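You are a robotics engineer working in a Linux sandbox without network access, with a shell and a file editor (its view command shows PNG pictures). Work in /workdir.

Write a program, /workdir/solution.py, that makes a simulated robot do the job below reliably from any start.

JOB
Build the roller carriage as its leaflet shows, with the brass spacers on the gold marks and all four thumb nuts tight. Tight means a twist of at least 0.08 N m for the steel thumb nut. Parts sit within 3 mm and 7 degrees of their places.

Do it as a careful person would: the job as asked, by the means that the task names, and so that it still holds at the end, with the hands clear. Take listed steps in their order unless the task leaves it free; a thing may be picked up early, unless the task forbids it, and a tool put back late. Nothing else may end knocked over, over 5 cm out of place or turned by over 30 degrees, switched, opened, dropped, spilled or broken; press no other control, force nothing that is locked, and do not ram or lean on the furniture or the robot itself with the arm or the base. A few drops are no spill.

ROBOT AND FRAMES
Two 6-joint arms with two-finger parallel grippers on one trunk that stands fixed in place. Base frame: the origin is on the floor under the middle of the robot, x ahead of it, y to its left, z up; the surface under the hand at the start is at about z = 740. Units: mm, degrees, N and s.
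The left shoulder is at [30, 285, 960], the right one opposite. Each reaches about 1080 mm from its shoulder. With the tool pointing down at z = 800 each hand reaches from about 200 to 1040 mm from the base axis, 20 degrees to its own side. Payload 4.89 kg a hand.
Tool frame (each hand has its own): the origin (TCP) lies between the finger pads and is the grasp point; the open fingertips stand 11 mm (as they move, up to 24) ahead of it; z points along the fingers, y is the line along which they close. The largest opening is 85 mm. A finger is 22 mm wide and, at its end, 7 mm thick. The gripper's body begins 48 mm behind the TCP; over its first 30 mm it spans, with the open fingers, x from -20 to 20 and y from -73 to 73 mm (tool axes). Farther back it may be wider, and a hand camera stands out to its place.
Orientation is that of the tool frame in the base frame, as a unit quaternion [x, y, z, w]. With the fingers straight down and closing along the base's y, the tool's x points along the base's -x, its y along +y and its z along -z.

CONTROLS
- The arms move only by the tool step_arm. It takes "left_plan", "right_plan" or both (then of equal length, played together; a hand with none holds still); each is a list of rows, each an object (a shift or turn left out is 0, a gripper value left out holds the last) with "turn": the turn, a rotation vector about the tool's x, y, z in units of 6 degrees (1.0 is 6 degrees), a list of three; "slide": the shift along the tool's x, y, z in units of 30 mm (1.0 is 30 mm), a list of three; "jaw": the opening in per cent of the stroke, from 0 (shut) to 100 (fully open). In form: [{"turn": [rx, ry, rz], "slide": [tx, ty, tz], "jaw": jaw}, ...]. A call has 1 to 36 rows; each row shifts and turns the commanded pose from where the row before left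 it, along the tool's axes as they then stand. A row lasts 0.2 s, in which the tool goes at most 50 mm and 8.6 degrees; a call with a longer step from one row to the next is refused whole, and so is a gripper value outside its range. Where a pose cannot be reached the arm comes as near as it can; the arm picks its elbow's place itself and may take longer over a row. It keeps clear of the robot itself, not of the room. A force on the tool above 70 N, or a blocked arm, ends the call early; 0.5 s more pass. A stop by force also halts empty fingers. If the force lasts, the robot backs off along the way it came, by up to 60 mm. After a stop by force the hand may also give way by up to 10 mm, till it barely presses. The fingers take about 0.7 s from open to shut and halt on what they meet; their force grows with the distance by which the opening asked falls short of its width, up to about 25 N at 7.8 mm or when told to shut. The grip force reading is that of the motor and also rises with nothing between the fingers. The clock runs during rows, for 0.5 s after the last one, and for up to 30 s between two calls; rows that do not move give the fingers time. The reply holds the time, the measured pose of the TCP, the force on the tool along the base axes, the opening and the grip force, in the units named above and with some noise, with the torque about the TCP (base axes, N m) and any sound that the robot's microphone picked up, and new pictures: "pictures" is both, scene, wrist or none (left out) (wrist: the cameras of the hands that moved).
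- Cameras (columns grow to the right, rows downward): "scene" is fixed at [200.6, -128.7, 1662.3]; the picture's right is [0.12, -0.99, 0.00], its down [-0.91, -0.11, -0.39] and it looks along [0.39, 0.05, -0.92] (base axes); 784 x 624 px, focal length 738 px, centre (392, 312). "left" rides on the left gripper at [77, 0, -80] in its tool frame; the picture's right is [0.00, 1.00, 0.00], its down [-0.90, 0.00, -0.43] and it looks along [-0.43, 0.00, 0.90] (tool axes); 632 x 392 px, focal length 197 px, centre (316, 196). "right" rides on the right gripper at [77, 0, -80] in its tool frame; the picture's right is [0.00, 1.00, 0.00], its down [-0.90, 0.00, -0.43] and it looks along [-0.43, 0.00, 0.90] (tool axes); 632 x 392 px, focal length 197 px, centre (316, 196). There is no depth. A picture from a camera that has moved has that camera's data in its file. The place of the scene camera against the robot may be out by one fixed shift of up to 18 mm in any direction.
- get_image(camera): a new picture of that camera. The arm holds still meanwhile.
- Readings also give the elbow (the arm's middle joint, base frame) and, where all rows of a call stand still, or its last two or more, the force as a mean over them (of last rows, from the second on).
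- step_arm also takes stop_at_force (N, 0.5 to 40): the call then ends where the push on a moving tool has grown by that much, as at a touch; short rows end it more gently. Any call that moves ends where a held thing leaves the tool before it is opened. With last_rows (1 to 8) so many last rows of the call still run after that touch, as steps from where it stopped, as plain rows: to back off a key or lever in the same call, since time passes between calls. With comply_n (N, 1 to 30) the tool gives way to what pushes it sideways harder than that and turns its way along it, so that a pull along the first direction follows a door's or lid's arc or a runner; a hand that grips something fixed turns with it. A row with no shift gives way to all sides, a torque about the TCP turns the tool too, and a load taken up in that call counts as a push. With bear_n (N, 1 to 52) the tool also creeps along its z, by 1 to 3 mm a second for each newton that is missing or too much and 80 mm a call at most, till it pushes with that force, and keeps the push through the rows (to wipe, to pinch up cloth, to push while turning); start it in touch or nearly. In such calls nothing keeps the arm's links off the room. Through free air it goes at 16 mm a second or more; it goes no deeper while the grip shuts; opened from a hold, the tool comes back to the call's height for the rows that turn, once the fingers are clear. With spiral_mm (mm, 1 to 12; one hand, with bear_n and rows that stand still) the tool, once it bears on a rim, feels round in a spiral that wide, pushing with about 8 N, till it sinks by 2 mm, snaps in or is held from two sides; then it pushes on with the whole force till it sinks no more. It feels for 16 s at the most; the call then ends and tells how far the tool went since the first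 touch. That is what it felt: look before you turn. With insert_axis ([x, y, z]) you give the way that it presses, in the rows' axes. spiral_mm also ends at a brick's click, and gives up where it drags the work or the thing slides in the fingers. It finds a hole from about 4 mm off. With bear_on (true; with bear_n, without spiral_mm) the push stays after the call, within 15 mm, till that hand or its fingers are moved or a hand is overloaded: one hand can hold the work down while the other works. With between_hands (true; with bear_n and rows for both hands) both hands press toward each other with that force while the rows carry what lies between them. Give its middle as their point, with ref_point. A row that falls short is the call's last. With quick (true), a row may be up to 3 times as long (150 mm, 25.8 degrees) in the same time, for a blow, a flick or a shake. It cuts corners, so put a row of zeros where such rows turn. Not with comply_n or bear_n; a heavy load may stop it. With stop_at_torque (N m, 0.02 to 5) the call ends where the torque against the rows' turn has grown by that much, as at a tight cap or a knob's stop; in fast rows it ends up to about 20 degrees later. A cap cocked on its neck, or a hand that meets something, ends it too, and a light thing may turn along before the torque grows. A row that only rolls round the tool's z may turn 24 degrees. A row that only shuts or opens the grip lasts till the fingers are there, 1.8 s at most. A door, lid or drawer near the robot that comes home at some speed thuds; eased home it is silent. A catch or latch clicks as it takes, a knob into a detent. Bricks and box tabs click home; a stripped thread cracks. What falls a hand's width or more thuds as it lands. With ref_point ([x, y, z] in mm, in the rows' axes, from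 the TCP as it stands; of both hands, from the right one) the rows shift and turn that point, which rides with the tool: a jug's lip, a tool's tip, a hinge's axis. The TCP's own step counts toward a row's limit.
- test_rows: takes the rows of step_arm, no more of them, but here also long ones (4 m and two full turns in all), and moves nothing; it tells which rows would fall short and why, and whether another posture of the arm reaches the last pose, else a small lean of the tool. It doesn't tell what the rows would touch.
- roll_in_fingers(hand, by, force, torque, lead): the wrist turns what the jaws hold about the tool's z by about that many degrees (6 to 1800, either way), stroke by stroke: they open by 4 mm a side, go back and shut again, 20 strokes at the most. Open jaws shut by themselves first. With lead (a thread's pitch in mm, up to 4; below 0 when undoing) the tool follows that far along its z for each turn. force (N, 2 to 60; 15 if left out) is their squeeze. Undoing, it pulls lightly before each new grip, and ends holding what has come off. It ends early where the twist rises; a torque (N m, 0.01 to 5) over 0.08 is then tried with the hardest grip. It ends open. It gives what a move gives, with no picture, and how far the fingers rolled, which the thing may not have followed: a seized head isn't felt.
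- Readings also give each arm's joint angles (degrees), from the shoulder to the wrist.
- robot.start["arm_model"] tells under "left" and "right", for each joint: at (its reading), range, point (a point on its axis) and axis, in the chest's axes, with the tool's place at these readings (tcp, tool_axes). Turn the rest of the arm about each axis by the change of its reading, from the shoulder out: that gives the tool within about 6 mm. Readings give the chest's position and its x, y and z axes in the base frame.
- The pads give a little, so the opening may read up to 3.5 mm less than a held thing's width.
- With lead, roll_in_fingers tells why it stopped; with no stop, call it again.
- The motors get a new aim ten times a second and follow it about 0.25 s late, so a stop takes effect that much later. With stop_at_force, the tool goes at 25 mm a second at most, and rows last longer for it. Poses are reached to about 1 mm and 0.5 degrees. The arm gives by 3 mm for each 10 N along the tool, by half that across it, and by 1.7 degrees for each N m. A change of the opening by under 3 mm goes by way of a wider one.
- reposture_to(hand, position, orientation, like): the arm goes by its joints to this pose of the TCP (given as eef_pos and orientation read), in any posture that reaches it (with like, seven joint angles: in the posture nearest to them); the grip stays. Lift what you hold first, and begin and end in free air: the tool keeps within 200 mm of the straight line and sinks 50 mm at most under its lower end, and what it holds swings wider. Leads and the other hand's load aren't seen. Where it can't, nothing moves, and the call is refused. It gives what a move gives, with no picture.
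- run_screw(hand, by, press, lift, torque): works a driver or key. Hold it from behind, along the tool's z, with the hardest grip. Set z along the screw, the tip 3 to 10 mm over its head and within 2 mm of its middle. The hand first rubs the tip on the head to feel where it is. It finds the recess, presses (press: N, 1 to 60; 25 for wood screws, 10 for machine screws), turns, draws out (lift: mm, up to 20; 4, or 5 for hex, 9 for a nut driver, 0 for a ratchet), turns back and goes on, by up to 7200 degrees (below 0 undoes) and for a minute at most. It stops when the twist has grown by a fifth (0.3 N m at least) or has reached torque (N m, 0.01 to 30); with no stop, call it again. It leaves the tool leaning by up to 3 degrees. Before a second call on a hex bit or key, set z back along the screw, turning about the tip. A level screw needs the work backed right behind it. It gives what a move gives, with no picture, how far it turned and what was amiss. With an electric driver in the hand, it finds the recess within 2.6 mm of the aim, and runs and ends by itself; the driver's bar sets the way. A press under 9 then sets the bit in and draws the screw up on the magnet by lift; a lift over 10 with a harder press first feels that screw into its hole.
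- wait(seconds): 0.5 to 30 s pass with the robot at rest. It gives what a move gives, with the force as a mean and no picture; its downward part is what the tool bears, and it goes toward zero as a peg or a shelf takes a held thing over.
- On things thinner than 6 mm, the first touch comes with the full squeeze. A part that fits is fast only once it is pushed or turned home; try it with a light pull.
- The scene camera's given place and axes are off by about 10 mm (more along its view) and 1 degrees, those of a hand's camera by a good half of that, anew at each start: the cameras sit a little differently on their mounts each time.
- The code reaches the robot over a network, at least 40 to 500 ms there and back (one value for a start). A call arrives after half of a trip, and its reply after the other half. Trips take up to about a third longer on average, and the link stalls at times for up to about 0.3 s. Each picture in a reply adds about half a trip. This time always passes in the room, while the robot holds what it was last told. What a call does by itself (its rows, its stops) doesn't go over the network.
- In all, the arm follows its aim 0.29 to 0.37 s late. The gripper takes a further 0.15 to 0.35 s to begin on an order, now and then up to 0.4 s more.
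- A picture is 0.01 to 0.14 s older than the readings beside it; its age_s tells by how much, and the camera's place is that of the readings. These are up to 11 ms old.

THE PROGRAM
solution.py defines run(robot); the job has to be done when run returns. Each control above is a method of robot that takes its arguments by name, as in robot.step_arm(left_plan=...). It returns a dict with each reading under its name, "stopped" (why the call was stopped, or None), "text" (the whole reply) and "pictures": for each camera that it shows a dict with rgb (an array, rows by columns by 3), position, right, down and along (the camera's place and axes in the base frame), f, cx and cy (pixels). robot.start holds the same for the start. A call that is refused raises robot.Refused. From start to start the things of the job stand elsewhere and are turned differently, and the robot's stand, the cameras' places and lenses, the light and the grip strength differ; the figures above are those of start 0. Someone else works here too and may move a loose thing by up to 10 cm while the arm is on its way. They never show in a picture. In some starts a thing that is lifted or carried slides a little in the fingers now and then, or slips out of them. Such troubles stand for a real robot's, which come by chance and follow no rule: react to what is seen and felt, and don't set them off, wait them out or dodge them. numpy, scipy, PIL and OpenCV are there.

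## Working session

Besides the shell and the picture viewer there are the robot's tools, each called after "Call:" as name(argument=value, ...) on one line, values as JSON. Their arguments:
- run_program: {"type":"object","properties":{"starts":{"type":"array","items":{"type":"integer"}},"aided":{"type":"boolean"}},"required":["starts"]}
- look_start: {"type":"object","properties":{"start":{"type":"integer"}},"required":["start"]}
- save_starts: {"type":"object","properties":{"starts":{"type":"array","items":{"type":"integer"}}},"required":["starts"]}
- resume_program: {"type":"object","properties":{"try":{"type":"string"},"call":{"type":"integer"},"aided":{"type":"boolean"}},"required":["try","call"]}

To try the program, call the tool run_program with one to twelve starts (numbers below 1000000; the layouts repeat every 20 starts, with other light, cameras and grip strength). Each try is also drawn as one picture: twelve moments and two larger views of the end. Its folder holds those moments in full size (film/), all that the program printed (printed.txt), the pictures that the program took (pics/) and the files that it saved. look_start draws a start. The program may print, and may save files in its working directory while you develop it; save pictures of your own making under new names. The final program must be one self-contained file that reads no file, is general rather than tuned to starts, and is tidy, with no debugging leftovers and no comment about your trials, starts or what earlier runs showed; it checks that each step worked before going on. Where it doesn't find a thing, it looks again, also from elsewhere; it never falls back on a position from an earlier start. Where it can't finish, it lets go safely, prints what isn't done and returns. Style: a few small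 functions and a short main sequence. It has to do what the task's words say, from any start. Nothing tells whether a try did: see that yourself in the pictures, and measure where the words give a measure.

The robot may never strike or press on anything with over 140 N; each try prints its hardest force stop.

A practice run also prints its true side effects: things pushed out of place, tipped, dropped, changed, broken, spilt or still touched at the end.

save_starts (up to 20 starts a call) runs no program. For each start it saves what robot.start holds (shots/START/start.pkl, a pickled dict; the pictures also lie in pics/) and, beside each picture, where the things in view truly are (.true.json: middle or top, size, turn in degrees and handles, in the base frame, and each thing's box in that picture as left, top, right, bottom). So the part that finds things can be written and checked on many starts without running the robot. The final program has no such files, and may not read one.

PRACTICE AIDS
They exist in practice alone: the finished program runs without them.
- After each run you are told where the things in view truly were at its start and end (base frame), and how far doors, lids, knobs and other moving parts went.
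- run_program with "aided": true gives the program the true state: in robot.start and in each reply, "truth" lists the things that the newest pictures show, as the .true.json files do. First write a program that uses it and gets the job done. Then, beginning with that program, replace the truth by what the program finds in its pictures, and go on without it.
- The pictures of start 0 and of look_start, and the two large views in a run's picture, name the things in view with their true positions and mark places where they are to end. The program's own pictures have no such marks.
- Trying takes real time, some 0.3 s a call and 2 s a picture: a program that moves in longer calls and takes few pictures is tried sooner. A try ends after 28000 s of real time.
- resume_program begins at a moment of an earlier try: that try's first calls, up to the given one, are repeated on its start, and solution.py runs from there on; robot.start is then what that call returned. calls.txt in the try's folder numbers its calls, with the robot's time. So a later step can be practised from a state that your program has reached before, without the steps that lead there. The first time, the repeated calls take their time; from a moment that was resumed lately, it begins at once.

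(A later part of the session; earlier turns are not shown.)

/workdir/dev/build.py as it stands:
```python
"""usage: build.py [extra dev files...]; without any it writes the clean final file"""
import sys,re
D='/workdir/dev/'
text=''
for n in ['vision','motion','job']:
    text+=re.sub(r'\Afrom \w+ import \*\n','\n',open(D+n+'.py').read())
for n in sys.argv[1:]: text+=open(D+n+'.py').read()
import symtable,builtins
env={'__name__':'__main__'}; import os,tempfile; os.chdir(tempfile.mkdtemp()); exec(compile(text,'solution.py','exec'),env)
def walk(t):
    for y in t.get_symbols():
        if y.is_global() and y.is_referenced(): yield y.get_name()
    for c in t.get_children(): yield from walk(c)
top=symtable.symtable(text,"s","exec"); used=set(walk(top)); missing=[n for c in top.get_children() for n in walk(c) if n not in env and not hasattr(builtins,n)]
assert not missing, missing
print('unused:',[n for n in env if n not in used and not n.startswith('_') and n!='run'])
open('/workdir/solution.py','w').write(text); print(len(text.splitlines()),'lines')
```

Call:
run_program(starts=[69,72,73,74], aided=true)

```text
start 69: the program ran to its end; ended at 715 s after 364 calls; force stops 0; side effects: none; picture: runs/031_start69/film.png
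truly, at the start (base frame, mm): black carriage plate middle [670.0, -39.0, 770.0], turned -8.0 degrees; round spacer middle [554.0, -83.0, 746.0], turned 68.0 degrees; white guide roller middle [430.0, -138.0, 746.0], turned 45.0 degrees; round spacer middle [517.0, -51.0, 746.0], turned 171.0 degrees; white guide roller middle [555.0, 42.0, 746.0], turned 163.0 degrees; brass spacer middle [582.0, -199.0, 746.0], turned -170.0 degrees; white guide roller middle [523.0, -183.0, 746.0], turned -161.0 degrees; brass spacer middle [593.0, -128.0, 746.0], turned 31.0 degrees; white guide roller middle [484.0, 64.0, 746.0], turned -44.0 degrees; orange bridge bar middle [513.0, 168.0, 744.0], turned -90.0 degrees; orange bridge bar middle [671.0, -268.0, 744.0], turned -15.0 degrees; steel thumb nut middle [588.0, 85.0, 747.0], turned 113.0 degrees; steel thumb nut middle [429.0, 118.0, 747.0], turned 6.0 degrees; steel thumb nut middle [834.0, -66.0, 747.0], turned 121.0 degrees; steel thumb nut middle [693.0, -178.0, 747.0], turned 64.0 degrees; flat spares box inner wall middle [756.0, -261.0, 741.0], turned to 0.0 degrees (shut 90.0, open 0.0)
truly, at the end (base frame, mm): black carriage plate middle [670.0, -36.0, 770.0], turned -10.0 degrees; round spacer middle [630.0, -70.0, 756.0], turned -58.0 degrees; white guide roller middle [483.0, -163.0, 746.0], turned 42.0 degrees; round spacer middle [643.0, 9.0, 756.0], turned -148.0 degrees; white guide roller middle [556.0, 42.0, 746.0], turned 163.0 degrees; brass spacer middle [697.0, -82.0, 756.0], turned 111.0 degrees; white guide roller middle [523.0, -181.0, 746.0], turned -162.0 degrees; brass spacer middle [710.0, -3.0, 756.0], turned 50.0 degrees; white guide roller middle [484.0, 66.0, 746.0], turned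 -44.0 degrees; orange bridge bar middle [513.0, 168.0, 744.0], turned -90.0 degrees; orange bridge bar middle [671.0, -268.0, 744.0], turned -15.0 degrees; steel thumb nut middle [588.0, 85.0, 747.0], turned 113.0 degrees; steel thumb nut middle [429.0, 118.0, 747.0], turned 6.0 degrees; steel thumb nut middle [834.0, -66.0, 747.0], turned 121.0 degrees; steel thumb nut middle [693.0, -178.0, 747.0], turned 64.0 degrees
truly, parts that move: flat spares box inner wall turns from 90 (shut) to 0 (open) degrees: 0 at the start, 0 to 0 on the way, 0 at the end
Trying again: the guide roller has slipped.
Trying again: the guide roller has slipped.
Trying again: the guide roller has slipped.
Trying again: the guide roller has slipped.
Trying again: the guide roller has slipped.
Trying again: the guide roller isn't as it was seen before.
Trying again: the guide roller has slipped.
Trying again: the guide roller has slipped.
Trying again: the guide roller has slipped.
Trying again: the guide roller has slipped.
Trying again: the guide roller has slipped.
Trying again: the guide roller has slipped.
Stopped: 12 tries with the guide roller were in vain. Not done: guide roller, guide roller, guide roller, guide roller, bridge bar, bridge bar, thumb nut, thumb nut, thumb nut, thumb nut.
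calls 364 rt 985

start 72: the program ran to its end; ended at 936 s after 513 calls; force stops 0; side effects: none; picture: runs/031_start72/film.png
truly, at the start (base frame, mm): black carriage plate middle [575.0, -82.0, 770.0], turned -111.0 degrees; round spacer middle [702.0, 102.0, 746.0], turned 175.0 degrees; white guide roller middle [453.0, -45.0, 746.0], turned 62.0 degrees; round spacer middle [638.0, 124.0, 746.0], turned 117.0 degrees; white guide roller middle [382.0, 89.0, 746.0], turned 15.0 degrees; brass spacer middle [431.0, 111.0, 746.0], turned 74.0 degrees; white guide roller middle [400.0, -144.0, 746.0], turned -60.0 degrees; brass spacer middle [463.0, -151.0, 746.0], turned -32.0 degrees; white guide roller middle [649.0, -205.0, 746.0], turned 143.0 degrees; orange bridge bar middle [542.0, 50.0, 744.0], turned -69.0 degrees; orange bridge bar middle [458.0, -209.0, 744.0], turned -77.0 degrees; steel thumb nut middle [397.0, -7.0, 747.0], turned 128.0 degrees; steel thumb nut middle [326.0, 36.0, 747.0], turned -48.0 degrees; steel thumb nut middle [509.0, -281.0, 747.0], turned -121.0 degrees; steel thumb nut middle [677.0, -296.0, 747.0], turned 64.0 degrees; flat spares box inner wall middle [450.0, -369.0, 741.0], turned to 0.0 degrees (shut 90.0, open 0.0)
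truly, at the end (base frame, mm): black carriage plate middle [576.0, -88.0, 770.0], turned -108.0 degrees; round spacer middle [625.0, -68.0, 756.0], turned -153.0 degrees; white guide roller middle [454.0, -44.0, 746.0], turned 62.0 degrees; round spacer middle [549.0, -43.0, 756.0], turned 146.0 degrees; white guide roller middle [625.0, -68.0, 768.0], turned 27.0 degrees; brass spacer middle [604.0, -133.0, 756.0], turned 15.0 degrees; white guide roller middle [549.0, -43.0, 768.0], turned -34.0 degrees; brass spacer middle [528.0, -108.0, 756.0], turned 71.0 degrees; white guide roller middle [639.0, -196.0, 746.0], turned 159.0 degrees; orange bridge bar middle [542.0, 50.0, 744.0], turned -69.0 degrees; orange bridge bar middle [458.0, -209.0, 744.0], turned -77.0 degrees; steel thumb nut middle [397.0, -7.0, 747.0], turned 128.0 degrees; steel thumb nut middle [326.0, 36.0, 747.0], turned -48.0 degrees; steel thumb nut middle [509.0, -281.0, 747.0], turned -121.0 degrees; steel thumb nut middle [677.0, -296.0, 747.0], turned 64.0 degrees; flat spares box right front ear middle [355.0, -420.0, 741.0], turned to -0.0 degrees (shut 90.0, open 0.0)
truly, parts that move: flat spares box inner wall turns from 90 (shut) to 0 (open) degrees: 0 at the start, 0 to 0 on the way, 0 at the end; flat spares box right front ear turns from 90 (shut) to 0 (open) degrees: -0 at the start, -0 to -0 on the way, -0 at the end
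Trying again: the brass spacer isn't as it was seen before.
Trying again: the guide roller has slipped.
Trying again: the guide roller has slipped.
Trying again: the guide roller has slipped.
Trying again: the guide roller has slipped.
Trying again: the guide roller has slipped.
Trying again: the guide roller has slipped.
Trying again: the guide roller has slipped.
Trying again: the guide roller has slipped.
Trying again: the guide roller has slipped.
Trying again: the part has slipped out of the fingers.
Trying again: the guide roller has slipped.
Trying again: the part has slipped out of the fingers.
Stopped: 12 tries with the guide roller were in vain. Not done: guide roller, guide roller, bridge bar, bridge bar, thumb nut, thumb nut, thumb nut, thumb nut.
calls 513 rt 1495

start 73: the program ran to its end; ended at 803 s after 433 calls; force stops 0; side effects: none; picture: runs/031_start73/film.png
truly, at the start (base frame, mm): black carriage plate middle [323.0, 33.0, 770.0], turned -9.0 degrees; round spacer middle [354.0, 196.0, 746.0], turned 90.0 degrees; white guide roller middle [474.0, 102.0, 746.0], turned -87.0 degrees; round spacer middle [370.0, -87.0, 746.0], turned -12.0 degrees; white guide roller middle [563.0, -2.0, 746.0], turned 151.0 degrees; brass spacer middle [439.0, -2.0, 746.0], turned 68.0 degrees; white guide roller middle [575.0, -149.0, 746.0], turned 88.0 degrees; brass spacer middle [495.0, -31.0, 746.0], turned -47.0 degrees; white guide roller middle [516.0, -125.0, 746.0], turned 167.0 degrees; orange bridge bar middle [247.0, 191.0, 744.0], turned 145.0 degrees; orange bridge bar middle [354.0, -127.0, 744.0], turned 87.0 degrees; steel thumb nut middle [486.0, 12.0, 747.0], turned 146.0 degrees; steel thumb nut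 middle [433.0, 47.0, 747.0], turned 150.0 degrees; steel thumb nut middle [220.0, -36.0, 747.0], turned 154.0 degrees; steel thumb nut middle [444.0, 150.0, 747.0], turned -103.0 degrees; spares box leaflet middle [724.0, -490.0, 873.0], turned -90.0 degrees
truly, at the end (base frame, mm): black carriage plate middle [322.0, 33.0, 770.0], turned -9.0 degrees; white guide roller middle [349.0, -12.0, 768.0], turned -137.0 degrees; white guide roller middle [283.0, -1.0, 768.0], turned -78.0 degrees; white guide roller middle [363.0, 67.0, 768.0], turned 139.0 degrees; white guide roller middle [296.0, 78.0, 768.0], turned -143.0 degrees; orange bridge bar middle [289.0, 38.0, 778.0], turned 171.0 degrees; orange bridge bar middle [356.0, 27.0, 778.0], turned 171.0 degrees; steel thumb nut middle [282.0, -1.0, 796.0], turned -93.0 degrees; steel thumb nut middle [349.0, -12.0, 796.0], turned 92.0 degrees; steel thumb nut middle [363.0, 67.0, 796.0], turned 163.0 degrees; steel thumb nut middle [295.0, 78.0, 796.0], turned -83.0 degrees; flat spares box middle [350.0, -422.0, 741.0], turned -180.0 degrees; flat spares box right side middle [255.0, -422.0, 741.0], turned to -0.0 degrees (shut 90.0, open 0.0); flat spares box front wall middle [350.0, -322.0, 741.0], turned to -0.0 degrees (shut 90.0, open 0.0); flat spares box back wall middle [350.0, -522.0, 741.0], turned to -0.0 degrees (shut 90.0, open 0.0); flat spares box left side middle [445.0, -422.0, 741.0], turned to -0.0 degrees (shut 90.0, open 0.0)
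truly, parts that move: flat spares box inner wall turns from 90 (shut) to 0 (open) degrees: 0 at the start, 0 to 0 on the way, 0 at the end; flat spares box left front ear turns from 90 (shut) to 0 (open) degrees: -0 at the start, -0 to -0 on the way, -0 at the end; flat spares box right side turns from 90 (shut) to 0 (open) degrees: -0 at the start, -0 to -0 on the way, -0 at the end; flat spares box front wall turns from 90 (shut) to 0 (open) degrees: -0 at the start, -0 to -0 on the way, -0 at the end; flat spares box back wall turns from 90 (shut) to 0 (open) degrees: -0 at the start, -0 to -0 on the way, -0 at the end; flat spares box left side turns from 90 (shut) to 0 (open) degrees: -0 at the start, -0 to -0 on the way, -0 at the end
calls 433 rt 1311

start 74: the program ran to its end; ended at 776 s after 471 calls; force stops 0; side effects: none; picture: runs/031_start74/film.png
truly, at the start (base frame, mm): black carriage plate middle [567.0, -50.0, 770.0], turned 127.0 degrees; round spacer middle [661.0, 93.0, 746.0], turned -49.0 degrees; white guide roller middle [444.0, 5.0, 746.0], turned 129.0 degrees; round spacer middle [425.0, -138.0, 746.0], turned 153.0 degrees; white guide roller middle [382.0, -114.0, 746.0], turned -132.0 degrees; brass spacer middle [688.0, -145.0, 746.0], turned 134.0 degrees; white guide roller middle [731.0, -251.0, 746.0], turned 143.0 degrees; brass spacer middle [736.0, -31.0, 746.0], turned 0.0 degrees; white guide roller middle [601.0, -174.0, 746.0], turned 96.0 degrees; orange bridge bar middle [580.0, 110.0, 744.0], turned 55.0 degrees; orange bridge bar middle [498.0, -235.0, 744.0], turned -125.0 degrees; steel thumb nut middle [514.0, -181.0, 747.0], turned 130.0 degrees; steel thumb nut middle [484.0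, -146.0, 747.0], turned -90.0 degrees; steel thumb nut middle [678.0, 11.0, 747.0], turned 109.0 degrees; steel thumb nut middle [766.0, -178.0, 747.0], turned 3.0 degrees; flat spares box right front ear middle [725.0, -435.0, 741.0], turned to -0.0 degrees (shut 90.0, open 0.0)
truly, at the end (base frame, mm): black carriage plate middle [567.0, -50.0, 770.0], turned 127.0 degrees; round spacer middle [619.0, -52.0, 756.0], turned -51.0 degrees; white guide roller middle [619.0, -53.0, 768.0], turned 116.0 degrees; round spacer middle [556.0, -101.0, 756.0], turned 60.0 degrees; white guide roller middle [555.0, -101.0, 768.0], turned 155.0 degrees; brass spacer middle [578.0, 1.0, 756.0], turned -173.0 degrees; white guide roller middle [514.0, -47.0, 768.0], turned -66.0 degrees; white guide roller middle [578.0, 2.0, 768.0], turned 113.0 degrees; orange bridge bar middle [587.0, -77.0, 778.0], turned 127.0 degrees; orange bridge bar middle [546.0, -23.0, 778.0], turned -53.0 degrees; steel thumb nut middle [514.0, -47.0, 796.0], turned -132.0 degrees; steel thumb nut middle [619.0, -53.0, 796.0], turned -83.0 degrees; steel thumb nut middle [578.0, 1.0, 796.0], turned 116.0 degrees; steel thumb nut middle [555.0, -101.0, 796.0], turned -69.0 degrees
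truly, parts that move: flat spares box right front ear turns from 90 (shut) to 0 (open) degrees: -0 at the start, -0 to -0 on the way, -0 at the end; flat spares box inner wall turns from 90 (shut) to 0 (open) degrees: 0 at the start, 0 to 0 on the way, 0 at the end; flat spares box left front ear turns from 90 (shut) to 0 (open) degrees: -0 at the start, -0 to -0 on the way, -0 at the end
Trying again: the part has slipped out of the fingers.
Trying again: the guide roller has slipped.
calls 471 rt 1201
```

```bash
cd /workdir; for r in 73 74; do grep -h "INJECT\|< slide_on\|! \|spiral" runs/031_start$r/log.txt | sed 's/.*\] *//' | sed 's/^\. . 1r.*/SPIRAL/; s/Mz.*/SPIRAL/' | cut -c1-40 | tr '\n' ' ' | sed 's/INJECT/\nINJECT/g'; echo; done; python3 dev/t13.py 031 | grep start
```

```text
INJECT -5 < slide_on False   < slide_on True  
INJECT -3 < slide_on False  < slide_on True  
INJECT -7 < slide_on False  < slide_on True  
INJECT -2  < slide_on True  
INJECT -5 < slide_on False   < slide_on True  
INJECT 3 < slide_on True  
INJECT -6 < slide_on False  < slide_on True  
INJECT -3 < slide_on False  < slide_on True  
INJECT -5 < slide_on False  < slide_on True  
INJECT -2.5  < slide_on True  
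INJECT -5 < slide_on False  < slide_on True  
INJECT -2  < slide_on True  
INJECT -7 < slide_on False  < slide_on True  
INJECT -3.5 < slide_on False  < slide_on True  

INJECT -5 < slide_on False  < slide_on True  
INJECT -3 < slide_on False  < slide_on True  
INJECT -7 ! check_plate Trouble('the part has slip ! line_up Trouble('the part has slipped  ! mount Trouble('the part has slipped ou 
INJECT -7 < slide_on False  < slide_on True  
INJECT -2  < slide_on True  
INJECT -5 < slide_on False  < slide_on True  
INJECT 3  < slide_on True  
INJECT -6 ! held_part Trouble('the guide roller ha ! line_up Trouble('the guide roller has  ! mount Trouble('the guide roller has sl 
INJECT -6 < slide_on False  < slide_on True  
INJECT -3  < slide_on True  
INJECT -5 < slide_on False  < slide_on True  
INJECT -2.5 < slide_on False  < slide_on True  
INJECT -5 < slide_on False  < slide_on True  
INJECT -2 < slide_on True  
INJECT -7 < slide_on False  < slide_on True  
INJECT -3.5 < slide_on False  < slide_on True  
031_start69 .. ....S ....S .. . ....S
031_start72 .. . ....S .. . ....S .. . ....S ....S.... ....S.... ....S....
031_start73 .. ....S .. . .. . ....S .. ....S .... .. . .. ... .. . ....S .. . ....S .. . .. .
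031_start74 .. . .. . .. . ....S .. . ....S .. . ....S .. . .. . .. . . .. . .. .
```

```bash
cd /workdir; grep -n "INJECT\|slide_on\|! \|held_part" runs/031_start72/log.txt | cut -c1-130 | sed -n 25,75p
```

```text
299:[143 248s rt360]  < slide_on True 
329:[158 272s rt394]  INJECT -5
337:[161 276s rt400]   < held_part < [549.23 -43.87] yaw 0.0 sup 0.31 gr [-0.05 -0.19 -0.2 ]> 
340:[162 278s rt403]  > slide_on [right guide roller@[-34. -40.]]
345:[164 280s rt408]  < slide_on False 
355:[168 285s rt417]   < held_part < [550.49 -34.65] yaw -0.0 sup 0.62 gr [0.27 0.12 0.01]> 
358:[169 286s rt419]  > slide_on [right guide roller@[-34. -40.]]
361:[170 292s rt429]  < slide_on True 
402:[193 325s rt476]  INJECT 3
412:[197 330s rt488]   < held_part < [625.74 -62.1 ] yaw 158.8 sup 0.50 gr [0.09 0.25 0.42]> 
415:[198 332s rt490]  > slide_on [right guide roller@[-34.  40.]]
432:[206 348s rt528]  < slide_on True 
462:[221 370s rt561]  INJECT -6
470:[224 376s rt572]    ! held_part Trouble('the guide roller has slipped')
471:[224 376s rt572]   ! line_up Trouble('the guide roller has slipped')
472:[224 376s rt572]  ! mount Trouble('the guide roller has slipped')
504:[240 406s rt615]  INJECT -6
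512:[243 411s rt627]    ! held_part Trouble('the guide roller has slipped')
513:[243 411s rt627]   ! line_up Trouble('the guide roller has slipped')
514:[243 411s rt627]  ! mount Trouble('the guide roller has slipped')
551:[263 448s rt678]  INJECT -6
559:[266 455s rt685]    ! held_part Trouble('the guide roller has slipped')
560:[266 455s rt685]   ! line_up Trouble('the guide roller has slipped')
561:[266 455s rt685]  ! mount Trouble('the guide roller has slipped')
598:[286 491s rt722]  INJECT -6
606:[289 497s rt731]   < held_part < [526.5  -98.32] yaw 248.2 sup 0.30 gr [ 0.02 -0.25 -0.38]> 
609:[290 498s rt732]  > slide_on [right guide roller@[ 34. -40.]]
642:[306 541s rt844]  < slide_on False 
652:[310 544s rt848]    ! held_part Trouble('the guide roller has slipped')
653:[310 544s rt848]   ! line_up Trouble('the guide roller has slipped')
654:[310 544s rt848]  ! mount Trouble('the guide roller has slipped')
691:[330 579s rt887]  INJECT -6
699:[333 585s rt894]    ! held_part Trouble('the guide roller has slipped')
700:[333 585s rt894]   ! line_up Trouble('the guide roller has slipped')
701:[333 585s rt894]  ! mount Trouble('the guide roller has slipped')
738:[353 621s rt935]  INJECT -6
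746:[356 628s rt942]    ! held_part Trouble('the guide roller has slipped')
747:[356 628s rt942]   ! line_up Trouble('the guide roller has slipped')
748:[356 628s rt942]  ! mount Trouble('the guide roller has slipped')
785:[376 664s rt987]  INJECT -6
793:[379 670s rt997]    ! held_part Trouble('the guide roller has slipped')
794:[379 670s rt997]   ! line_up Trouble('the guide roller has slipped')
795:[379 670s rt997]  ! mount Trouble('the guide roller has slipped')
832:[399 706s rt1045]  INJECT -6
840:[402 713s rt1056]    ! held_part Trouble('the guide roller has slipped')
841:[402 713s rt1056]   ! line_up Trouble('the guide roller has slipped')
842:[402 713s rt1056]  ! mount Trouble('the guide roller has slipped')
879:[422 749s rt1107]  INJECT -6
887:[425 756s rt1119]   < held_part < [529.26 -97.81] yaw 248.4 sup 0.32 gr [-0.03 -0.24 -0.31]> 
890:[426 757s rt1121]  > slide_on [right guide roller@[ 34. -40.]]
923:[442 799s rt1250]  < slide_on False 
```

```bash
cd /workdir; python3 dev/build.py; awk 'length>120' solution.py | wc -l; grep -n "open(\|pickle\|truth\|DEV\|print(" solution.py; python3 -m pyflakes solution.py 2>&1 | head; cp solution.py dev/final_v2.py
```

```text
unused: ['ROUND', 'Step']
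1125 lines
0
925:        print(f"Putting a fallen {kind.name} right.")
1103:            print(f"Trying again: {trouble}.")
1121:        print(f"Stopped: {reason}. Not done: {', '.join(step.kind.name for step in steps)}.")
python3.13: No module named pyflakes
```

Call:
run_program(starts=[210,211,212,213,214,215,216,217,218,219])

```text
start 210: the program ran to its end; ended at 1020 s after 508 calls; force stops 0; side effects: none; picture: runs/032_start210/film.png
truly, at the start (base frame, mm): black carriage plate middle [586.0, 6.0, 770.0], turned 158.0 degrees; round spacer middle [611.0, 167.0, 746.0], turned -152.0 degrees; white guide roller middle [388.0, -19.0, 746.0], turned 97.0 degrees; round spacer middle [687.0, 118.0, 746.0], turned -108.0 degrees; white guide roller middle [540.0, 150.0, 746.0], turned -2.0 degrees; brass spacer middle [797.0, -67.0, 746.0], turned -54.0 degrees; white guide roller middle [704.0, -36.0, 746.0], turned 31.0 degrees; brass spacer middle [270.0, 59.0, 746.0], turned -70.0 degrees; white guide roller middle [735.0, 34.0, 746.0], turned -143.0 degrees; orange bridge bar middle [446.0, 96.0, 744.0], turned 165.0 degrees; orange bridge bar middle [485.0, -122.0, 744.0], turned -138.0 degrees; steel thumb nut middle [566.0, 212.0, 747.0], turned -53.0 degrees; steel thumb nut middle [492.0, 254.0, 747.0], turned -66.0 degrees; steel thumb nut middle [664.0, -66.0, 747.0], turned -66.0 degrees; steel thumb nut middle [403.0, 141.0, 747.0], turned 134.0 degrees; roller carriage leaflet middle [747.0, 310.0, 873.0], turned -53.0 degrees
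truly, at the end (base frame, mm): black carriage plate middle [586.0, 7.0, 770.0], turned 158.0 degrees; round spacer middle [603.0, -43.0, 756.0], turned 137.0 degrees; white guide roller middle [540.0, -18.0, 768.0], turned -155.0 degrees; round spacer middle [632.0, 32.0, 756.0], turned -79.0 degrees; white guide roller middle [568.0, 56.0, 768.0], turned 16.0 degrees; brass spacer middle [569.0, 56.0, 756.0], turned -22.0 degrees; white guide roller middle [603.0, -43.0, 768.0], turned -31.0 degrees; brass spacer middle [539.0, -18.0, 756.0], turned 38.0 degrees; white guide roller middle [632.0, 31.0, 768.0], turned -105.0 degrees; orange bridge bar middle [554.0, 19.0, 778.0], turned 158.0 degrees; orange bridge bar middle [617.0, -6.0, 778.0], turned -21.0 degrees; steel thumb nut middle [632.0, 31.0, 790.0], turned -35.0 degrees; steel thumb nut middle [603.0, -43.0, 790.0], turned -148.0 degrees; steel thumb nut middle [569.0, 56.0, 790.0], turned -18.0 degrees; steel thumb nut middle [539.0, -18.0, 790.0], turned -127.0 degrees
truly, parts that move: flat spares box inner wall turns from 90 (shut) to 0 (open) degrees: 0 at the start, 0 to 0 on the way, 0 at the end; flat spares box left front ear turns from 90 (shut) to 0 (open) degrees: -0 at the start, -0 to -0 on the way, -0 at the end

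start 211: the program ran to its end; ended at 959 s after 527 calls; force stops 0; side effects: none; picture: runs/032_start211/film.png
truly, at the start (base frame, mm): black carriage plate middle [662.0, 15.0, 770.0], turned -46.0 degrees; round spacer middle [619.0, 184.0, 746.0], turned 23.0 degrees; white guide roller middle [472.0, -87.0, 746.0], turned -109.0 degrees; round spacer middle [530.0, 62.0, 746.0], turned 24.0 degrees; white guide roller middle [538.0, -57.0, 746.0], turned 21.0 degrees; brass spacer middle [936.0, -58.0, 746.0], turned 12.0 degrees; white guide roller middle [782.0, 83.0, 746.0], turned 75.0 degrees; brass spacer middle [628.0, -98.0, 746.0], turned 31.0 degrees; white guide roller middle [730.0, -111.0, 746.0], turned -82.0 degrees; orange bridge bar middle [455.0, 10.0, 744.0], turned 93.0 degrees; orange bridge bar middle [813.0, -176.0, 744.0], turned -53.0 degrees; steel thumb nut middle [736.0, -46.0, 747.0], turned -130.0 degrees; steel thumb nut middle [631.0, 129.0, 747.0], turned 85.0 degrees; steel thumb nut middle [746.0, 115.0, 747.0], turned 124.0 degrees; steel thumb nut middle [589.0, -143.0, 747.0], turned -101.0 degrees; roller carriage leaflet middle [907.0, 222.0, 873.0], turned -57.0 degrees
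truly, at the end (base frame, mm): black carriage plate middle [660.0, 14.0, 770.0], turned -46.0 degrees; round spacer middle [665.0, 66.0, 756.0], turned 16.0 degrees; white guide roller middle [712.0, 17.0, 768.0], turned -64.0 degrees; round spacer middle [608.0, 10.0, 756.0], turned 108.0 degrees; white guide roller middle [655.0, -38.0, 768.0], turned -64.0 degrees; white guide roller middle [665.0, 66.0, 768.0], turned 89.0 degrees; brass spacer middle [655.0, -38.0, 756.0], turned 13.0 degrees; white guide roller middle [608.0, 10.0, 768.0], turned 32.0 degrees; orange bridge bar middle [636.0, 39.0, 778.0], turned 134.0 degrees; orange bridge bar middle [684.0, -11.0, 778.0], turned -46.0 degrees; steel thumb nut middle [712.0, 17.0, 790.0], turned -76.0 degrees; steel thumb nut middle [665.0, 66.0, 790.0], turned 89.0 degrees; steel thumb nut middle [608.0, 10.0, 790.0], turned -141.0 degrees; steel thumb nut middle [655.0, -38.0, 790.0], turned -177.0 degrees
truly, parts that move: flat spares box inner wall turns from 90 (shut) to 0 (open) degrees: 0 at the start, 0 to 0 on the way, 0 at the end

start 212: the program ran to its end; ended at 1031 s after 537 calls; force stops 0; side effects: none; picture: runs/032_start212/film.png
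truly, at the start (base frame, mm): black carriage plate middle [575.0, -82.0, 770.0], turned -111.0 degrees; round spacer middle [702.0, 102.0, 746.0], turned 175.0 degrees; white guide roller middle [453.0, -45.0, 746.0], turned 62.0 degrees; round spacer middle [638.0, 124.0, 746.0], turned 117.0 degrees; white guide roller middle [382.0, 89.0, 746.0], turned 15.0 degrees; brass spacer middle [431.0, 111.0, 746.0], turned 74.0 degrees; white guide roller middle [400.0, -144.0, 746.0], turned -60.0 degrees; brass spacer middle [463.0, -151.0, 746.0], turned -32.0 degrees; white guide roller middle [649.0, -205.0, 746.0], turned 143.0 degrees; orange bridge bar middle [542.0, 50.0, 744.0], turned -69.0 degrees; orange bridge bar middle [458.0, -209.0, 744.0], turned -77.0 degrees; steel thumb nut middle [397.0, -7.0, 747.0], turned 128.0 degrees; steel thumb nut middle [326.0, 36.0, 747.0], turned -48.0 degrees; steel thumb nut middle [509.0, -281.0, 747.0], turned -121.0 degrees; steel thumb nut middle [677.0, -296.0, 747.0], turned 64.0 degrees; pulley middle [630.0, -440.0, 749.0], turned 90.0 degrees
truly, at the end (base frame, mm): black carriage plate middle [576.0, -83.0, 770.0], turned -111.0 degrees; round spacer middle [625.0, -66.0, 756.0], turned -139.0 degrees; white guide roller middle [625.0, -66.0, 768.0], turned 89.0 degrees; round spacer middle [551.0, -37.0, 756.0], turned 146.0 degrees; white guide roller middle [551.0, -37.0, 768.0], turned 24.0 degrees; white guide roller middle [526.0, -100.0, 768.0], turned 57.0 degrees; white guide roller middle [601.0, -129.0, 768.0], turned 102.0 degrees; orange bridge bar middle [563.0, -114.0, 778.0], turned -111.0 degrees; orange bridge bar middle [588.0, -51.0, 778.0], turned -111.0 degrees; steel thumb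 nut middle [625.0, -66.0, 790.0], turned 145.0 degrees; steel thumb nut middle [600.0, -129.0, 790.0], turned -140.0 degrees; steel thumb nut middle [526.0, -100.0, 790.0], turned 19.0 degrees; steel thumb nut middle [551.0, -37.0, 790.0], turned 62.0 degrees; flat spares box right front ear middle [355.0, -420.0, 741.0], turned to -0.0 degrees (shut 90.0, open 0.0); flat spares box right side middle [355.0, -522.0, 741.0], turned to -0.0 degrees (shut 90.0, open 0.0); flat spares box front wall middle [450.0, -422.0, 741.0], turned to -0.0 degrees (shut 90.0, open 0.0)
truly, parts that move: flat spares box inner wall turns from 90 (shut) to 0 (open) degrees: 0 at the start, 0 to 0 on the way, 0 at the end; flat spares box right front ear turns from 90 (shut) to 0 (open) degrees: -0 at the start, -0 to -0 on the way, -0 at the end; flat spares box right side turns from 90 (shut) to 0 (open) degrees: -0 at the start, -0 to -0 on the way, -0 at the end; flat spares box front wall turns from 90 (shut) to 0 (open) degrees: -0 at the start, -0 to -0 on the way, -0 at the end
Trying again: the part has slipped out of the fingers.

start 213: the program ran to its end; ended at 34 s after 18 calls; force stops 1, the hardest at 70 N; side effects: none; picture: runs/032_start213/film.png
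truly, at the start (base frame, mm): black carriage plate middle [323.0, 33.0, 770.0], turned -9.0 degrees; round spacer middle [354.0, 196.0, 746.0], turned 90.0 degrees; white guide roller middle [474.0, 102.0, 746.0], turned -87.0 degrees; round spacer middle [370.0, -87.0, 746.0], turned -12.0 degrees; white guide roller middle [563.0, -2.0, 746.0], turned 151.0 degrees; brass spacer middle [439.0, -2.0, 746.0], turned 68.0 degrees; white guide roller middle [575.0, -149.0, 746.0], turned 88.0 degrees; brass spacer middle [495.0, -31.0, 746.0], turned -47.0 degrees; white guide roller middle [516.0, -125.0, 746.0], turned 167.0 degrees; orange bridge bar middle [247.0, 191.0, 744.0], turned 145.0 degrees; orange bridge bar middle [354.0, -127.0, 744.0], turned 87.0 degrees; steel thumb nut middle [486.0, 12.0, 747.0], turned 146.0 degrees; steel thumb nut middle [433.0, 47.0, 747.0], turned 150.0 degrees; steel thumb nut middle [220.0, -36.0, 747.0], turned 154.0 degrees; steel thumb nut middle [444.0, 150.0, 747.0], turned -103.0 degrees; spares box leaflet middle [724.0, -490.0, 873.0], turned -90.0 degrees
truly, at the end (base frame, mm): black carriage plate middle [323.0, 33.0, 770.0], turned -9.0 degrees; round spacer middle [354.0, 196.0, 746.0], turned 90.0 degrees; white guide roller middle [474.0, 102.0, 746.0], turned -87.0 degrees; round spacer middle [370.0, -87.0, 746.0], turned -12.0 degrees; white guide roller middle [563.0, -2.0, 746.0], turned 151.0 degrees; brass spacer middle [439.0, -2.0, 746.0], turned 68.0 degrees; white guide roller middle [575.0, -149.0, 746.0], turned 88.0 degrees; brass spacer middle [495.0, -31.0, 746.0], turned -47.0 degrees; white guide roller middle [516.0, -125.0, 746.0], turned 167.0 degrees; orange bridge bar middle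 [247.0, 191.0, 744.0], turned 145.0 degrees; orange bridge bar middle [354.0, -127.0, 744.0], turned 87.0 degrees; steel thumb nut middle [486.0, 12.0, 747.0], turned 146.0 degrees; steel thumb nut middle [433.0, 47.0, 747.0], turned 150.0 degrees; steel thumb nut middle [220.0, -36.0, 747.0], turned 154.0 degrees; steel thumb nut middle [444.0, 150.0, 747.0], turned -103.0 degrees; flat spares box middle [350.0, -422.0, 741.0], turned -180.0 degrees
Stopped: stopped in row 4 (right hand): the force on the tool passed its limit at 70 N (the readings are from after the stop); the commanded pose is now the measured one. Not done: round spacer, round spacer, brass spacer, brass spacer, guide roller, guide roller, guide roller, guide roller, bridge bar, bridge bar, thumb nut, thumb nut, thumb nut, thumb nut.

start 214: the program ran to its end; ended at 1006 s after 548 calls; force stops 0; side effects: none; picture: runs/032_start214/film.png
truly, at the start (base frame, mm): black carriage plate middle [567.0, -50.0, 770.0], turned 127.0 degrees; round spacer middle [661.0, 93.0, 746.0], turned -49.0 degrees; white guide roller middle [444.0, 5.0, 746.0], turned 129.0 degrees; round spacer middle [425.0, -138.0, 746.0], turned 153.0 degrees; white guide roller middle [382.0, -114.0, 746.0], turned -132.0 degrees; brass spacer middle [688.0, -145.0, 746.0], turned 134.0 degrees; white guide roller middle [731.0, -251.0, 746.0], turned 143.0 degrees; brass spacer middle [736.0, -31.0, 746.0], turned 0.0 degrees; white guide roller middle [601.0, -174.0, 746.0], turned 96.0 degrees; orange bridge bar middle [580.0, 110.0, 744.0], turned 55.0 degrees; orange bridge bar middle [498.0, -235.0, 744.0], turned -125.0 degrees; steel thumb nut middle [514.0, -181.0, 747.0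], turned 130.0 degrees; steel thumb nut middle [484.0, -146.0, 747.0], turned -90.0 degrees; steel thumb nut middle [678.0, 11.0, 747.0], turned 109.0 degrees; steel thumb nut middle [766.0, -178.0, 747.0], turned 3.0 degrees; roller carriage leaflet middle [800.0, 150.0, 873.0], turned -48.0 degrees
truly, at the end (base frame, mm): black carriage plate middle [564.0, -48.0, 770.0], turned 127.0 degrees; round spacer middle [617.0, -52.0, 756.0], turned -51.0 degrees; white guide roller middle [512.0, -45.0, 768.0], turned -156.0 degrees; round spacer middle [553.0, -99.0, 756.0], turned 59.0 degrees; white guide roller middle [553.0, -99.0, 768.0], turned 124.0 degrees; brass spacer middle [576.0, 3.0, 756.0], turned 126.0 degrees; white guide roller middle [576.0, 3.0, 768.0], turned -151.0 degrees; brass spacer middle [512.0, -45.0, 756.0], turned 67.0 degrees; white guide roller middle [617.0, -52.0, 768.0], turned 113.0 degrees; orange bridge bar middle [584.0, -76.0, 778.0], turned 127.0 degrees; orange bridge bar middle [544.0, -21.0, 778.0], turned -54.0 degrees; steel thumb nut middle [512.0, -45.0, 790.0], turned -132.0 degrees; steel thumb nut middle [553.0, -100.0, 790.0], turned -174.0 degrees; steel thumb nut middle [576.0, 3.0, 790.0], turned 115.0 degrees; steel thumb nut middle [617.0, -52.0, 790.0], turned 20.0 degrees
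truly, parts that move: flat spares box right front ear turns from 90 (shut) to 0 (open) degrees: -0 at the start, -0 to -0 on the way, -0 at the end; flat spares box inner wall turns from 90 (shut) to 0 (open) degrees: 0 at the start, 0 to 0 on the way, 0 at the end; flat spares box left front ear turns from 90 (shut) to 0 (open) degrees: -0 at the start, -0 to -0 on the way, -0 at the end
Trying again: the brass spacer isn't as it was seen before.

start 215: the program ran to its end; ended at 1149 s after 561 calls; force stops 0; side effects: none; picture: runs/032_start215/film.png
truly, at the start (base frame, mm): black carriage plate middle [446.0, 59.0, 770.0], turned -50.0 degrees; round spacer middle [672.0, 36.0, 746.0], turned -113.0 degrees; white guide roller middle [588.0, 9.0, 746.0], turned 34.0 degrees; round spacer middle [581.0, -77.0, 746.0], turned 14.0 degrees; white guide roller middle [369.0, 135.0, 746.0], turned -32.0 degrees; brass spacer middle [574.0, 156.0, 746.0], turned -168.0 degrees; white guide roller middle [645.0, -52.0, 746.0], turned 84.0 degrees; brass spacer middle [629.0, -135.0, 746.0], turned -129.0 degrees; white guide roller middle [701.0, -107.0, 746.0], turned -116.0 degrees; orange bridge bar middle [551.0, 286.0, 744.0], turned -83.0 degrees; orange bridge bar middle [841.0, -44.0, 744.0], turned 23.0 degrees; steel thumb nut middle [434.0, 204.0, 747.0], turned 18.0 degrees; steel thumb nut middle [609.0, 54.0, 747.0], turned 45.0 degrees; steel thumb nut middle [700.0, 98.0, 747.0], turned 66.0 degrees; steel thumb nut middle [702.0, -20.0, 747.0], turned 103.0 degrees; roller carriage leaflet middle [818.0, 279.0, 873.0], turned -51.0 degrees
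truly, at the end (base frame, mm): black carriage plate middle [445.0, 59.0, 770.0], turned -51.0 degrees; round spacer middle [454.0, 111.0, 756.0], turned -114.0 degrees; white guide roller middle [454.0, 111.0, 768.0], turned 33.0 degrees; round spacer middle [392.0, 60.0, 756.0], turned 114.0 degrees; white guide roller middle [392.0, 60.0, 768.0], turned 37.0 degrees; brass spacer middle [497.0, 58.0, 756.0], turned -170.0 degrees; white guide roller middle [435.0, 7.0, 768.0], turned 3.0 degrees; brass spacer middle [435.0, 7.0, 756.0], turned 130.0 degrees; white guide roller middle [497.0, 58.0, 768.0], turned -106.0 degrees; orange bridge bar middle [423.0, 85.0, 778.0], turned -51.0 degrees; orange bridge bar middle [466.0, 33.0, 778.0], turned 129.0 degrees; steel thumb nut middle [392.0, 60.0, 790.0], turned 88.0 degrees; steel thumb nut middle [454.0, 110.0, 790.0], turned 46.0 degrees; steel thumb nut middle [497.0, 58.0, 790.0], turned 65.0 degrees; steel thumb nut middle [435.0, 7.0, 790.0], turned 23.0 degrees
truly, parts that move: flat spares box inner wall turns from 90 (shut) to 0 (open) degrees: 0 at the start, 0 to 0 on the way, 0 at the end; flat spares box left front ear turns from 90 (shut) to 0 (open) degrees: -0 at the start, -0 to -0 on the way, -0 at the end
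Trying again: the part has slipped out of the fingers.

start 216: the program ran to its end; ended at 1178 s after 555 calls; force stops 0; side effects: none; picture: runs/032_start216/film.png
truly, at the start (base frame, mm): black carriage plate middle [527.0, 74.0, 770.0], turned -45.0 degrees; round spacer middle [646.0, 58.0, 746.0], turned 141.0 degrees; white guide roller middle [378.0, -15.0, 746.0], turned 155.0 degrees; round spacer middle [258.0, 84.0, 746.0], turned 27.0 degrees; white guide roller middle [316.0, 102.0, 746.0], turned -64.0 degrees; brass spacer middle [481.0, 161.0, 746.0], turned -55.0 degrees; white guide roller middle [570.0, -104.0, 746.0], turned -148.0 degrees; brass spacer middle [450.0, -22.0, 746.0], turned 4.0 degrees; white guide roller middle [784.0, -13.0, 746.0], turned 139.0 degrees; orange bridge bar middle [378.0, 81.0, 744.0], turned -54.0 degrees; orange bridge bar middle [620.0, -20.0, 744.0], turned 89.0 degrees; steel thumb nut middle [577.0, 157.0, 747.0], turned -37.0 degrees; steel thumb nut middle [389.0, 213.0, 747.0], turned -111.0 degrees; steel thumb nut middle [521.0, 198.0, 747.0], turned -80.0 degrees; steel thumb nut middle [503.0, -44.0, 747.0], turned 128.0 degrees; roller carriage leaflet middle [739.0, 290.0, 873.0], turned -43.0 degrees
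truly, at the end (base frame, mm): black carriage plate middle [526.0, 74.0, 770.0], turned -45.0 degrees; round spacer middle [474.0, 69.0, 756.0], turned -123.0 degrees; white guide roller middle [522.0, 21.0, 768.0], turned 61.0 degrees; white guide roller middle [579.0, 78.0, 768.0], turned -79.0 degrees; brass spacer middle [578.0, 78.0, 756.0], turned -45.0 degrees; white guide roller middle [530.0, 126.0, 768.0], turned -132.0 degrees; brass spacer middle [522.0, 22.0, 756.0], turned -104.0 degrees; white guide roller middle [474.0, 69.0, 768.0], turned -117.0 degrees; orange bridge bar middle [502.0, 98.0, 778.0], turned -45.0 degrees; orange bridge bar middle [550.0, 50.0, 778.0], turned 135.0 degrees; steel thumb nut middle [530.0, 126.0, 790.0], turned -42.0 degrees; steel thumb nut middle [579.0, 78.0, 790.0], turned -119.0 degrees; steel thumb nut middle [474.0, 69.0, 790.0], turned 4.0 degrees; steel thumb nut middle [522.0, 21.0, 790.0], turned 29.0 degrees
truly, parts that move: flat spares box inner wall turns from 90 (shut) to 0 (open) degrees: 0 at the start, 0 to 0 on the way, 0 at the end
Trying again: the bridge bar isn't as it was seen before.

start 217: the program ran to its end; ended at 1291 s after 562 calls; force stops 0; side effects: none; picture: runs/032_start217/film.png
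truly, at the start (base frame, mm): black carriage plate middle [688.0, 61.0, 770.0], turned -147.0 degrees; round spacer middle [602.0, 125.0, 746.0], turned -104.0 degrees; white guide roller middle [589.0, 367.0, 746.0], turned 64.0 degrees; round spacer middle [575.0, 171.0, 746.0], turned 150.0 degrees; white guide roller middle [469.0, 186.0, 746.0], turned 28.0 degrees; brass spacer middle [546.0, 215.0, 746.0], turned -94.0 degrees; white guide roller middle [708.0, -110.0, 746.0], turned -99.0 degrees; brass spacer middle [808.0, -50.0, 746.0], turned 137.0 degrees; white guide roller middle [754.0, -37.0, 746.0], turned -165.0 degrees; orange bridge bar middle [607.0, -46.0, 744.0], turned -91.0 degrees; orange bridge bar middle [596.0, -158.0, 744.0], turned 59.0 degrees; steel thumb nut middle [765.0, 126.0, 747.0], turned 127.0 degrees; steel thumb nut middle [602.0, 252.0, 747.0], turned -75.0 degrees; steel thumb nut middle [461.0, 71.0, 747.0], turned -164.0 degrees; steel thumb nut middle [830.0, 40.0, 747.0], turned 68.0 degrees; flat spares box right front ear middle [760.0, -258.0, 741.0], turned to -0.0 degrees (shut 90.0, open 0.0)
truly, at the end (base frame, mm): black carriage plate middle [687.0, 62.0, 770.0], turned -147.0 degrees; white guide roller middle [680.0, 10.0, 768.0], turned 8.0 degrees; white guide roller middle [636.0, 76.0, 768.0], turned 84.0 degrees; white guide roller middle [737.0, 47.0, 768.0], turned -101.0 degrees; white guide roller middle [693.0, 114.0, 768.0], turned -162.0 degrees; orange bridge bar middle [715.0, 80.0, 778.0], turned 33.0 degrees; orange bridge bar middle [658.0, 43.0, 778.0], turned -147.0 degrees; steel thumb nut middle [680.0, 10.0, 790.0], turned 89.0 degrees; steel thumb nut middle [693.0, 114.0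, 790.0], turned -94.0 degrees; steel thumb nut middle [636.0, 76.0, 790.0], turned -92.0 degrees; steel thumb nut middle [737.0, 47.0, 790.0], turned 42.0 degrees
truly, parts that move: flat spares box right front ear turns from 90 (shut) to 0 (open) degrees: -0 at the start, -0 to -0 on the way, -0 at the end; flat spares box inner wall turns from 90 (shut) to 0 (open) degrees: 0 at the start, 0 to 0 on the way, 0 at the end; flat spares box left front ear turns from 90 (shut) to 0 (open) degrees: -0 at the start, -0 to -0 on the way, -0 at the end
Trying again: the round spacer isn't as it was seen before.

start 218: the program ran to its end; ended at 922 s after 506 calls; force stops 0; side effects: none; picture: runs/032_start218/film.png
truly, at the start (base frame, mm): black carriage plate middle [643.0, 32.0, 770.0], turned -51.0 degrees; round spacer middle [743.0, -96.0, 746.0], turned -146.0 degrees; white guide roller middle [536.0, 69.0, 746.0], turned -75.0 degrees; round spacer middle [754.0, 103.0, 746.0], turned 119.0 degrees; white guide roller middle [548.0, -66.0, 746.0], turned 71.0 degrees; brass spacer middle [844.0, -13.0, 746.0], turned 20.0 degrees; white guide roller middle [687.0, -107.0, 746.0], turned -151.0 degrees; brass spacer middle [443.0, -39.0, 746.0], turned -12.0 degrees; white guide roller middle [825.0, -68.0, 746.0], turned 0.0 degrees; orange bridge bar middle [478.0, 22.0, 744.0], turned 54.0 degrees; orange bridge bar middle [631.0, -175.0, 744.0], turned 62.0 degrees; steel thumb nut middle [510.0, 134.0, 747.0], turned -87.0 degrees; steel thumb nut middle [693.0, 118.0, 747.0], turned 57.0 degrees; steel thumb nut middle [872.0, -162.0, 747.0], turned -23.0 degrees; steel thumb nut middle [610.0, 147.0, 747.0],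 turned -56.0 degrees; flat spares box inner wall middle [826.0, -261.0, 741.0], turned to 0.0 degrees (shut 90.0, open 0.0)
truly, at the end (base frame, mm): black carriage plate middle [642.0, 33.0, 770.0], turned -51.0 degrees; round spacer middle [590.0, 35.0, 756.0], turned -47.0 degrees; white guide roller middle [632.0, -18.0, 768.0], turned -146.0 degrees; round spacer middle [652.0, 85.0, 756.0], turned 118.0 degrees; white guide roller middle [652.0, 85.0, 768.0], turned 70.0 degrees; brass spacer middle [632.0, -18.0, 756.0], turned -52.0 degrees; white guide roller middle [695.0, 32.0, 768.0], turned -143.0 degrees; brass spacer middle [695.0, 32.0, 756.0], turned -51.0 degrees; white guide roller middle [590.0, 35.0, 768.0], turned 109.0 degrees; orange bridge bar middle [664.0, 7.0, 778.0], turned 129.0 degrees; orange bridge bar middle [621.0, 60.0, 778.0], turned 129.0 degrees; steel thumb nut middle [590.0, 35.0, 790.0], turned -6.0 degrees; steel thumb nut middle [695.0, 32.0, 790.0], turned 84.0 degrees; steel thumb nut middle [652.0, 85.0, 790.0], turned -13.0 degrees; steel thumb nut middle [632.0, -18.0, 790.0], turned -157.0 degrees
truly, parts that move: flat spares box inner wall turns from 90 (shut) to 0 (open) degrees: 0 at the start, 0 to 0 on the way, 0 at the end; flat spares box left front ear turns from 90 (shut) to 0 (open) degrees: -0 at the start, -0 to -0 on the way, -0 at the end

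start 219: the program ran to its end; ended at 1962 s after 1015 calls; force stops 0; side effects: spare grease was pushed out of place; spare switch was pushed out of place; box leaflet was pushed out of place; spare buffer was pushed out of place; picture: runs/032_start219/film.png
truly, at the start (base frame, mm): black carriage plate middle [579.0, 1.0, 770.0], turned 131.0 degrees; round spacer middle [509.0, -287.0, 746.0], turned 26.0 degrees; white guide roller middle [361.0, -108.0, 746.0], turned 155.0 degrees; round spacer middle [730.0, -83.0, 746.0], turned -132.0 degrees; white guide roller middle [316.0, 12.0, 746.0], turned -174.0 degrees; brass spacer middle [698.0, -134.0, 746.0], turned 161.0 degrees; white guide roller middle [666.0, -65.0, 746.0], turned 139.0 degrees; brass spacer middle [768.0, -113.0, 746.0], turned -66.0 degrees; white guide roller middle [472.0, -123.0, 746.0], turned 73.0 degrees; orange bridge bar middle [383.0, -54.0, 744.0], turned -133.0 degrees; orange bridge bar middle [579.0, -184.0, 744.0], turned 51.0 degrees; steel thumb nut middle [451.0, 57.0, 747.0], turned -84.0 degrees; steel thumb nut middle [629.0, -142.0, 747.0], turned 81.0 degrees; steel thumb nut middle [475.0, 101.0, 747.0], turned -123.0 degrees; steel thumb nut middle [565.0, -241.0, 747.0], turned -56.0 degrees; flat spares box wall top middle [739.0, -315.0, 741.0], turned to -0.0 degrees (shut 90.0, open 0.0)
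truly, at the end (base frame, mm): black carriage plate middle [577.0, 0.0, 770.0], turned 132.0 degrees; white guide roller middle [525.0, -1.0, 768.0], turned -123.0 degrees; white guide roller middle [569.0, -52.0, 768.0], turned 79.0 degrees; white guide roller middle [584.0, 52.0, 768.0], turned 150.0 degrees; white guide roller middle [629.0, 2.0, 768.0], turned 75.0 degrees; orange bridge bar middle [555.0, 26.0, 778.0], turned 132.0 degrees; orange bridge bar middle [599.0, -25.0, 778.0], turned 132.0 degrees; steel thumb nut middle [584.0, 52.0, 790.0], turned -93.0 degrees; steel thumb nut middle [524.0, -1.0, 790.0], turned -71.0 degrees; steel thumb nut middle [570.0, -52.0, 790.0], turned 139.0 degrees; steel thumb nut middle [629.0, 2.0, 790.0], turned -34.0 degrees
truly, parts that move: flat spares box wall top turns from 90 (shut) to 0 (open) degrees: -0 at the start, -0 to -0 on the way, -0 at the end; flat spares box inner wall turns from 90 (shut) to 0 (open) degrees: 0 at the start, 0 to 0 on the way, -0 at the end; flat spares box left front ear turns from 90 (shut) to 0 (open) degrees: -0 at the start, -0 to -0 on the way, 0 at the end; flat spares box right front ear turns from 90 (shut) to 0 (open) degrees: -0 at the start, -0 to -0 on the way, 0 at the end
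Trying again: the part has slipped out of the fingers.
Trying again: the part has slipped out of the fingers.
Trying again: the thumb nut had to be drawn clear.
Trying again: the thumb nut had to be drawn clear.
Trying again: the thumb nut had to be drawn clear.
Trying again: the fingers missed the thumb nut.
Trying again: the fingers missed the thumb nut.
Trying again: the thumb nut had to be drawn clear.
Putting a fallen thumb nut right.
Putting a fallen thumb nut right.
```

```bash
cd /workdir; cat runs/032_start213/calls.txt | cut -c1-330; ls runs/032_start213 runs/032_start213/pics runs/032_start213/film
```

```text
1 1.6 s step_arm
2 3.3 s step_arm
3 5.8 s step_arm
4 7.6 s step_arm
5 10.5 s step_arm
6 11.6 s step_arm
7 13.7 s step_arm
8 14.8 s step_arm
9 17.0 s step_arm
10 18.7 s step_arm
11 19.8 s step_arm
12 21.8 s step_arm
13 23.9 s step_arm
14 25.0 s step_arm
15 27.4 s step_arm
16 28.8 s step_arm
17 30.1 s step_arm
18 33.5 s step_arm
runs/032_start213:
calls.txt
film
film.png
pics
printed.txt
solution.py

runs/032_start213/film:
00_0s.png
01_6s.png
02_6s.png
03_12s.png
04_12s.png
05_17s.png
06_17s.png
07_24s.png
08_24s.png
09_30s.png
10_30s.png
11_34s.png

runs/032_start213/pics:
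000_left.json
000_left.png
000_right.json
000_right.png
000_scene.json
000_scene.png
007_right.json
007_right.png
010_right.json
010_right.png
014_right.json
014_right.png
018_right.json
018_right.png
```

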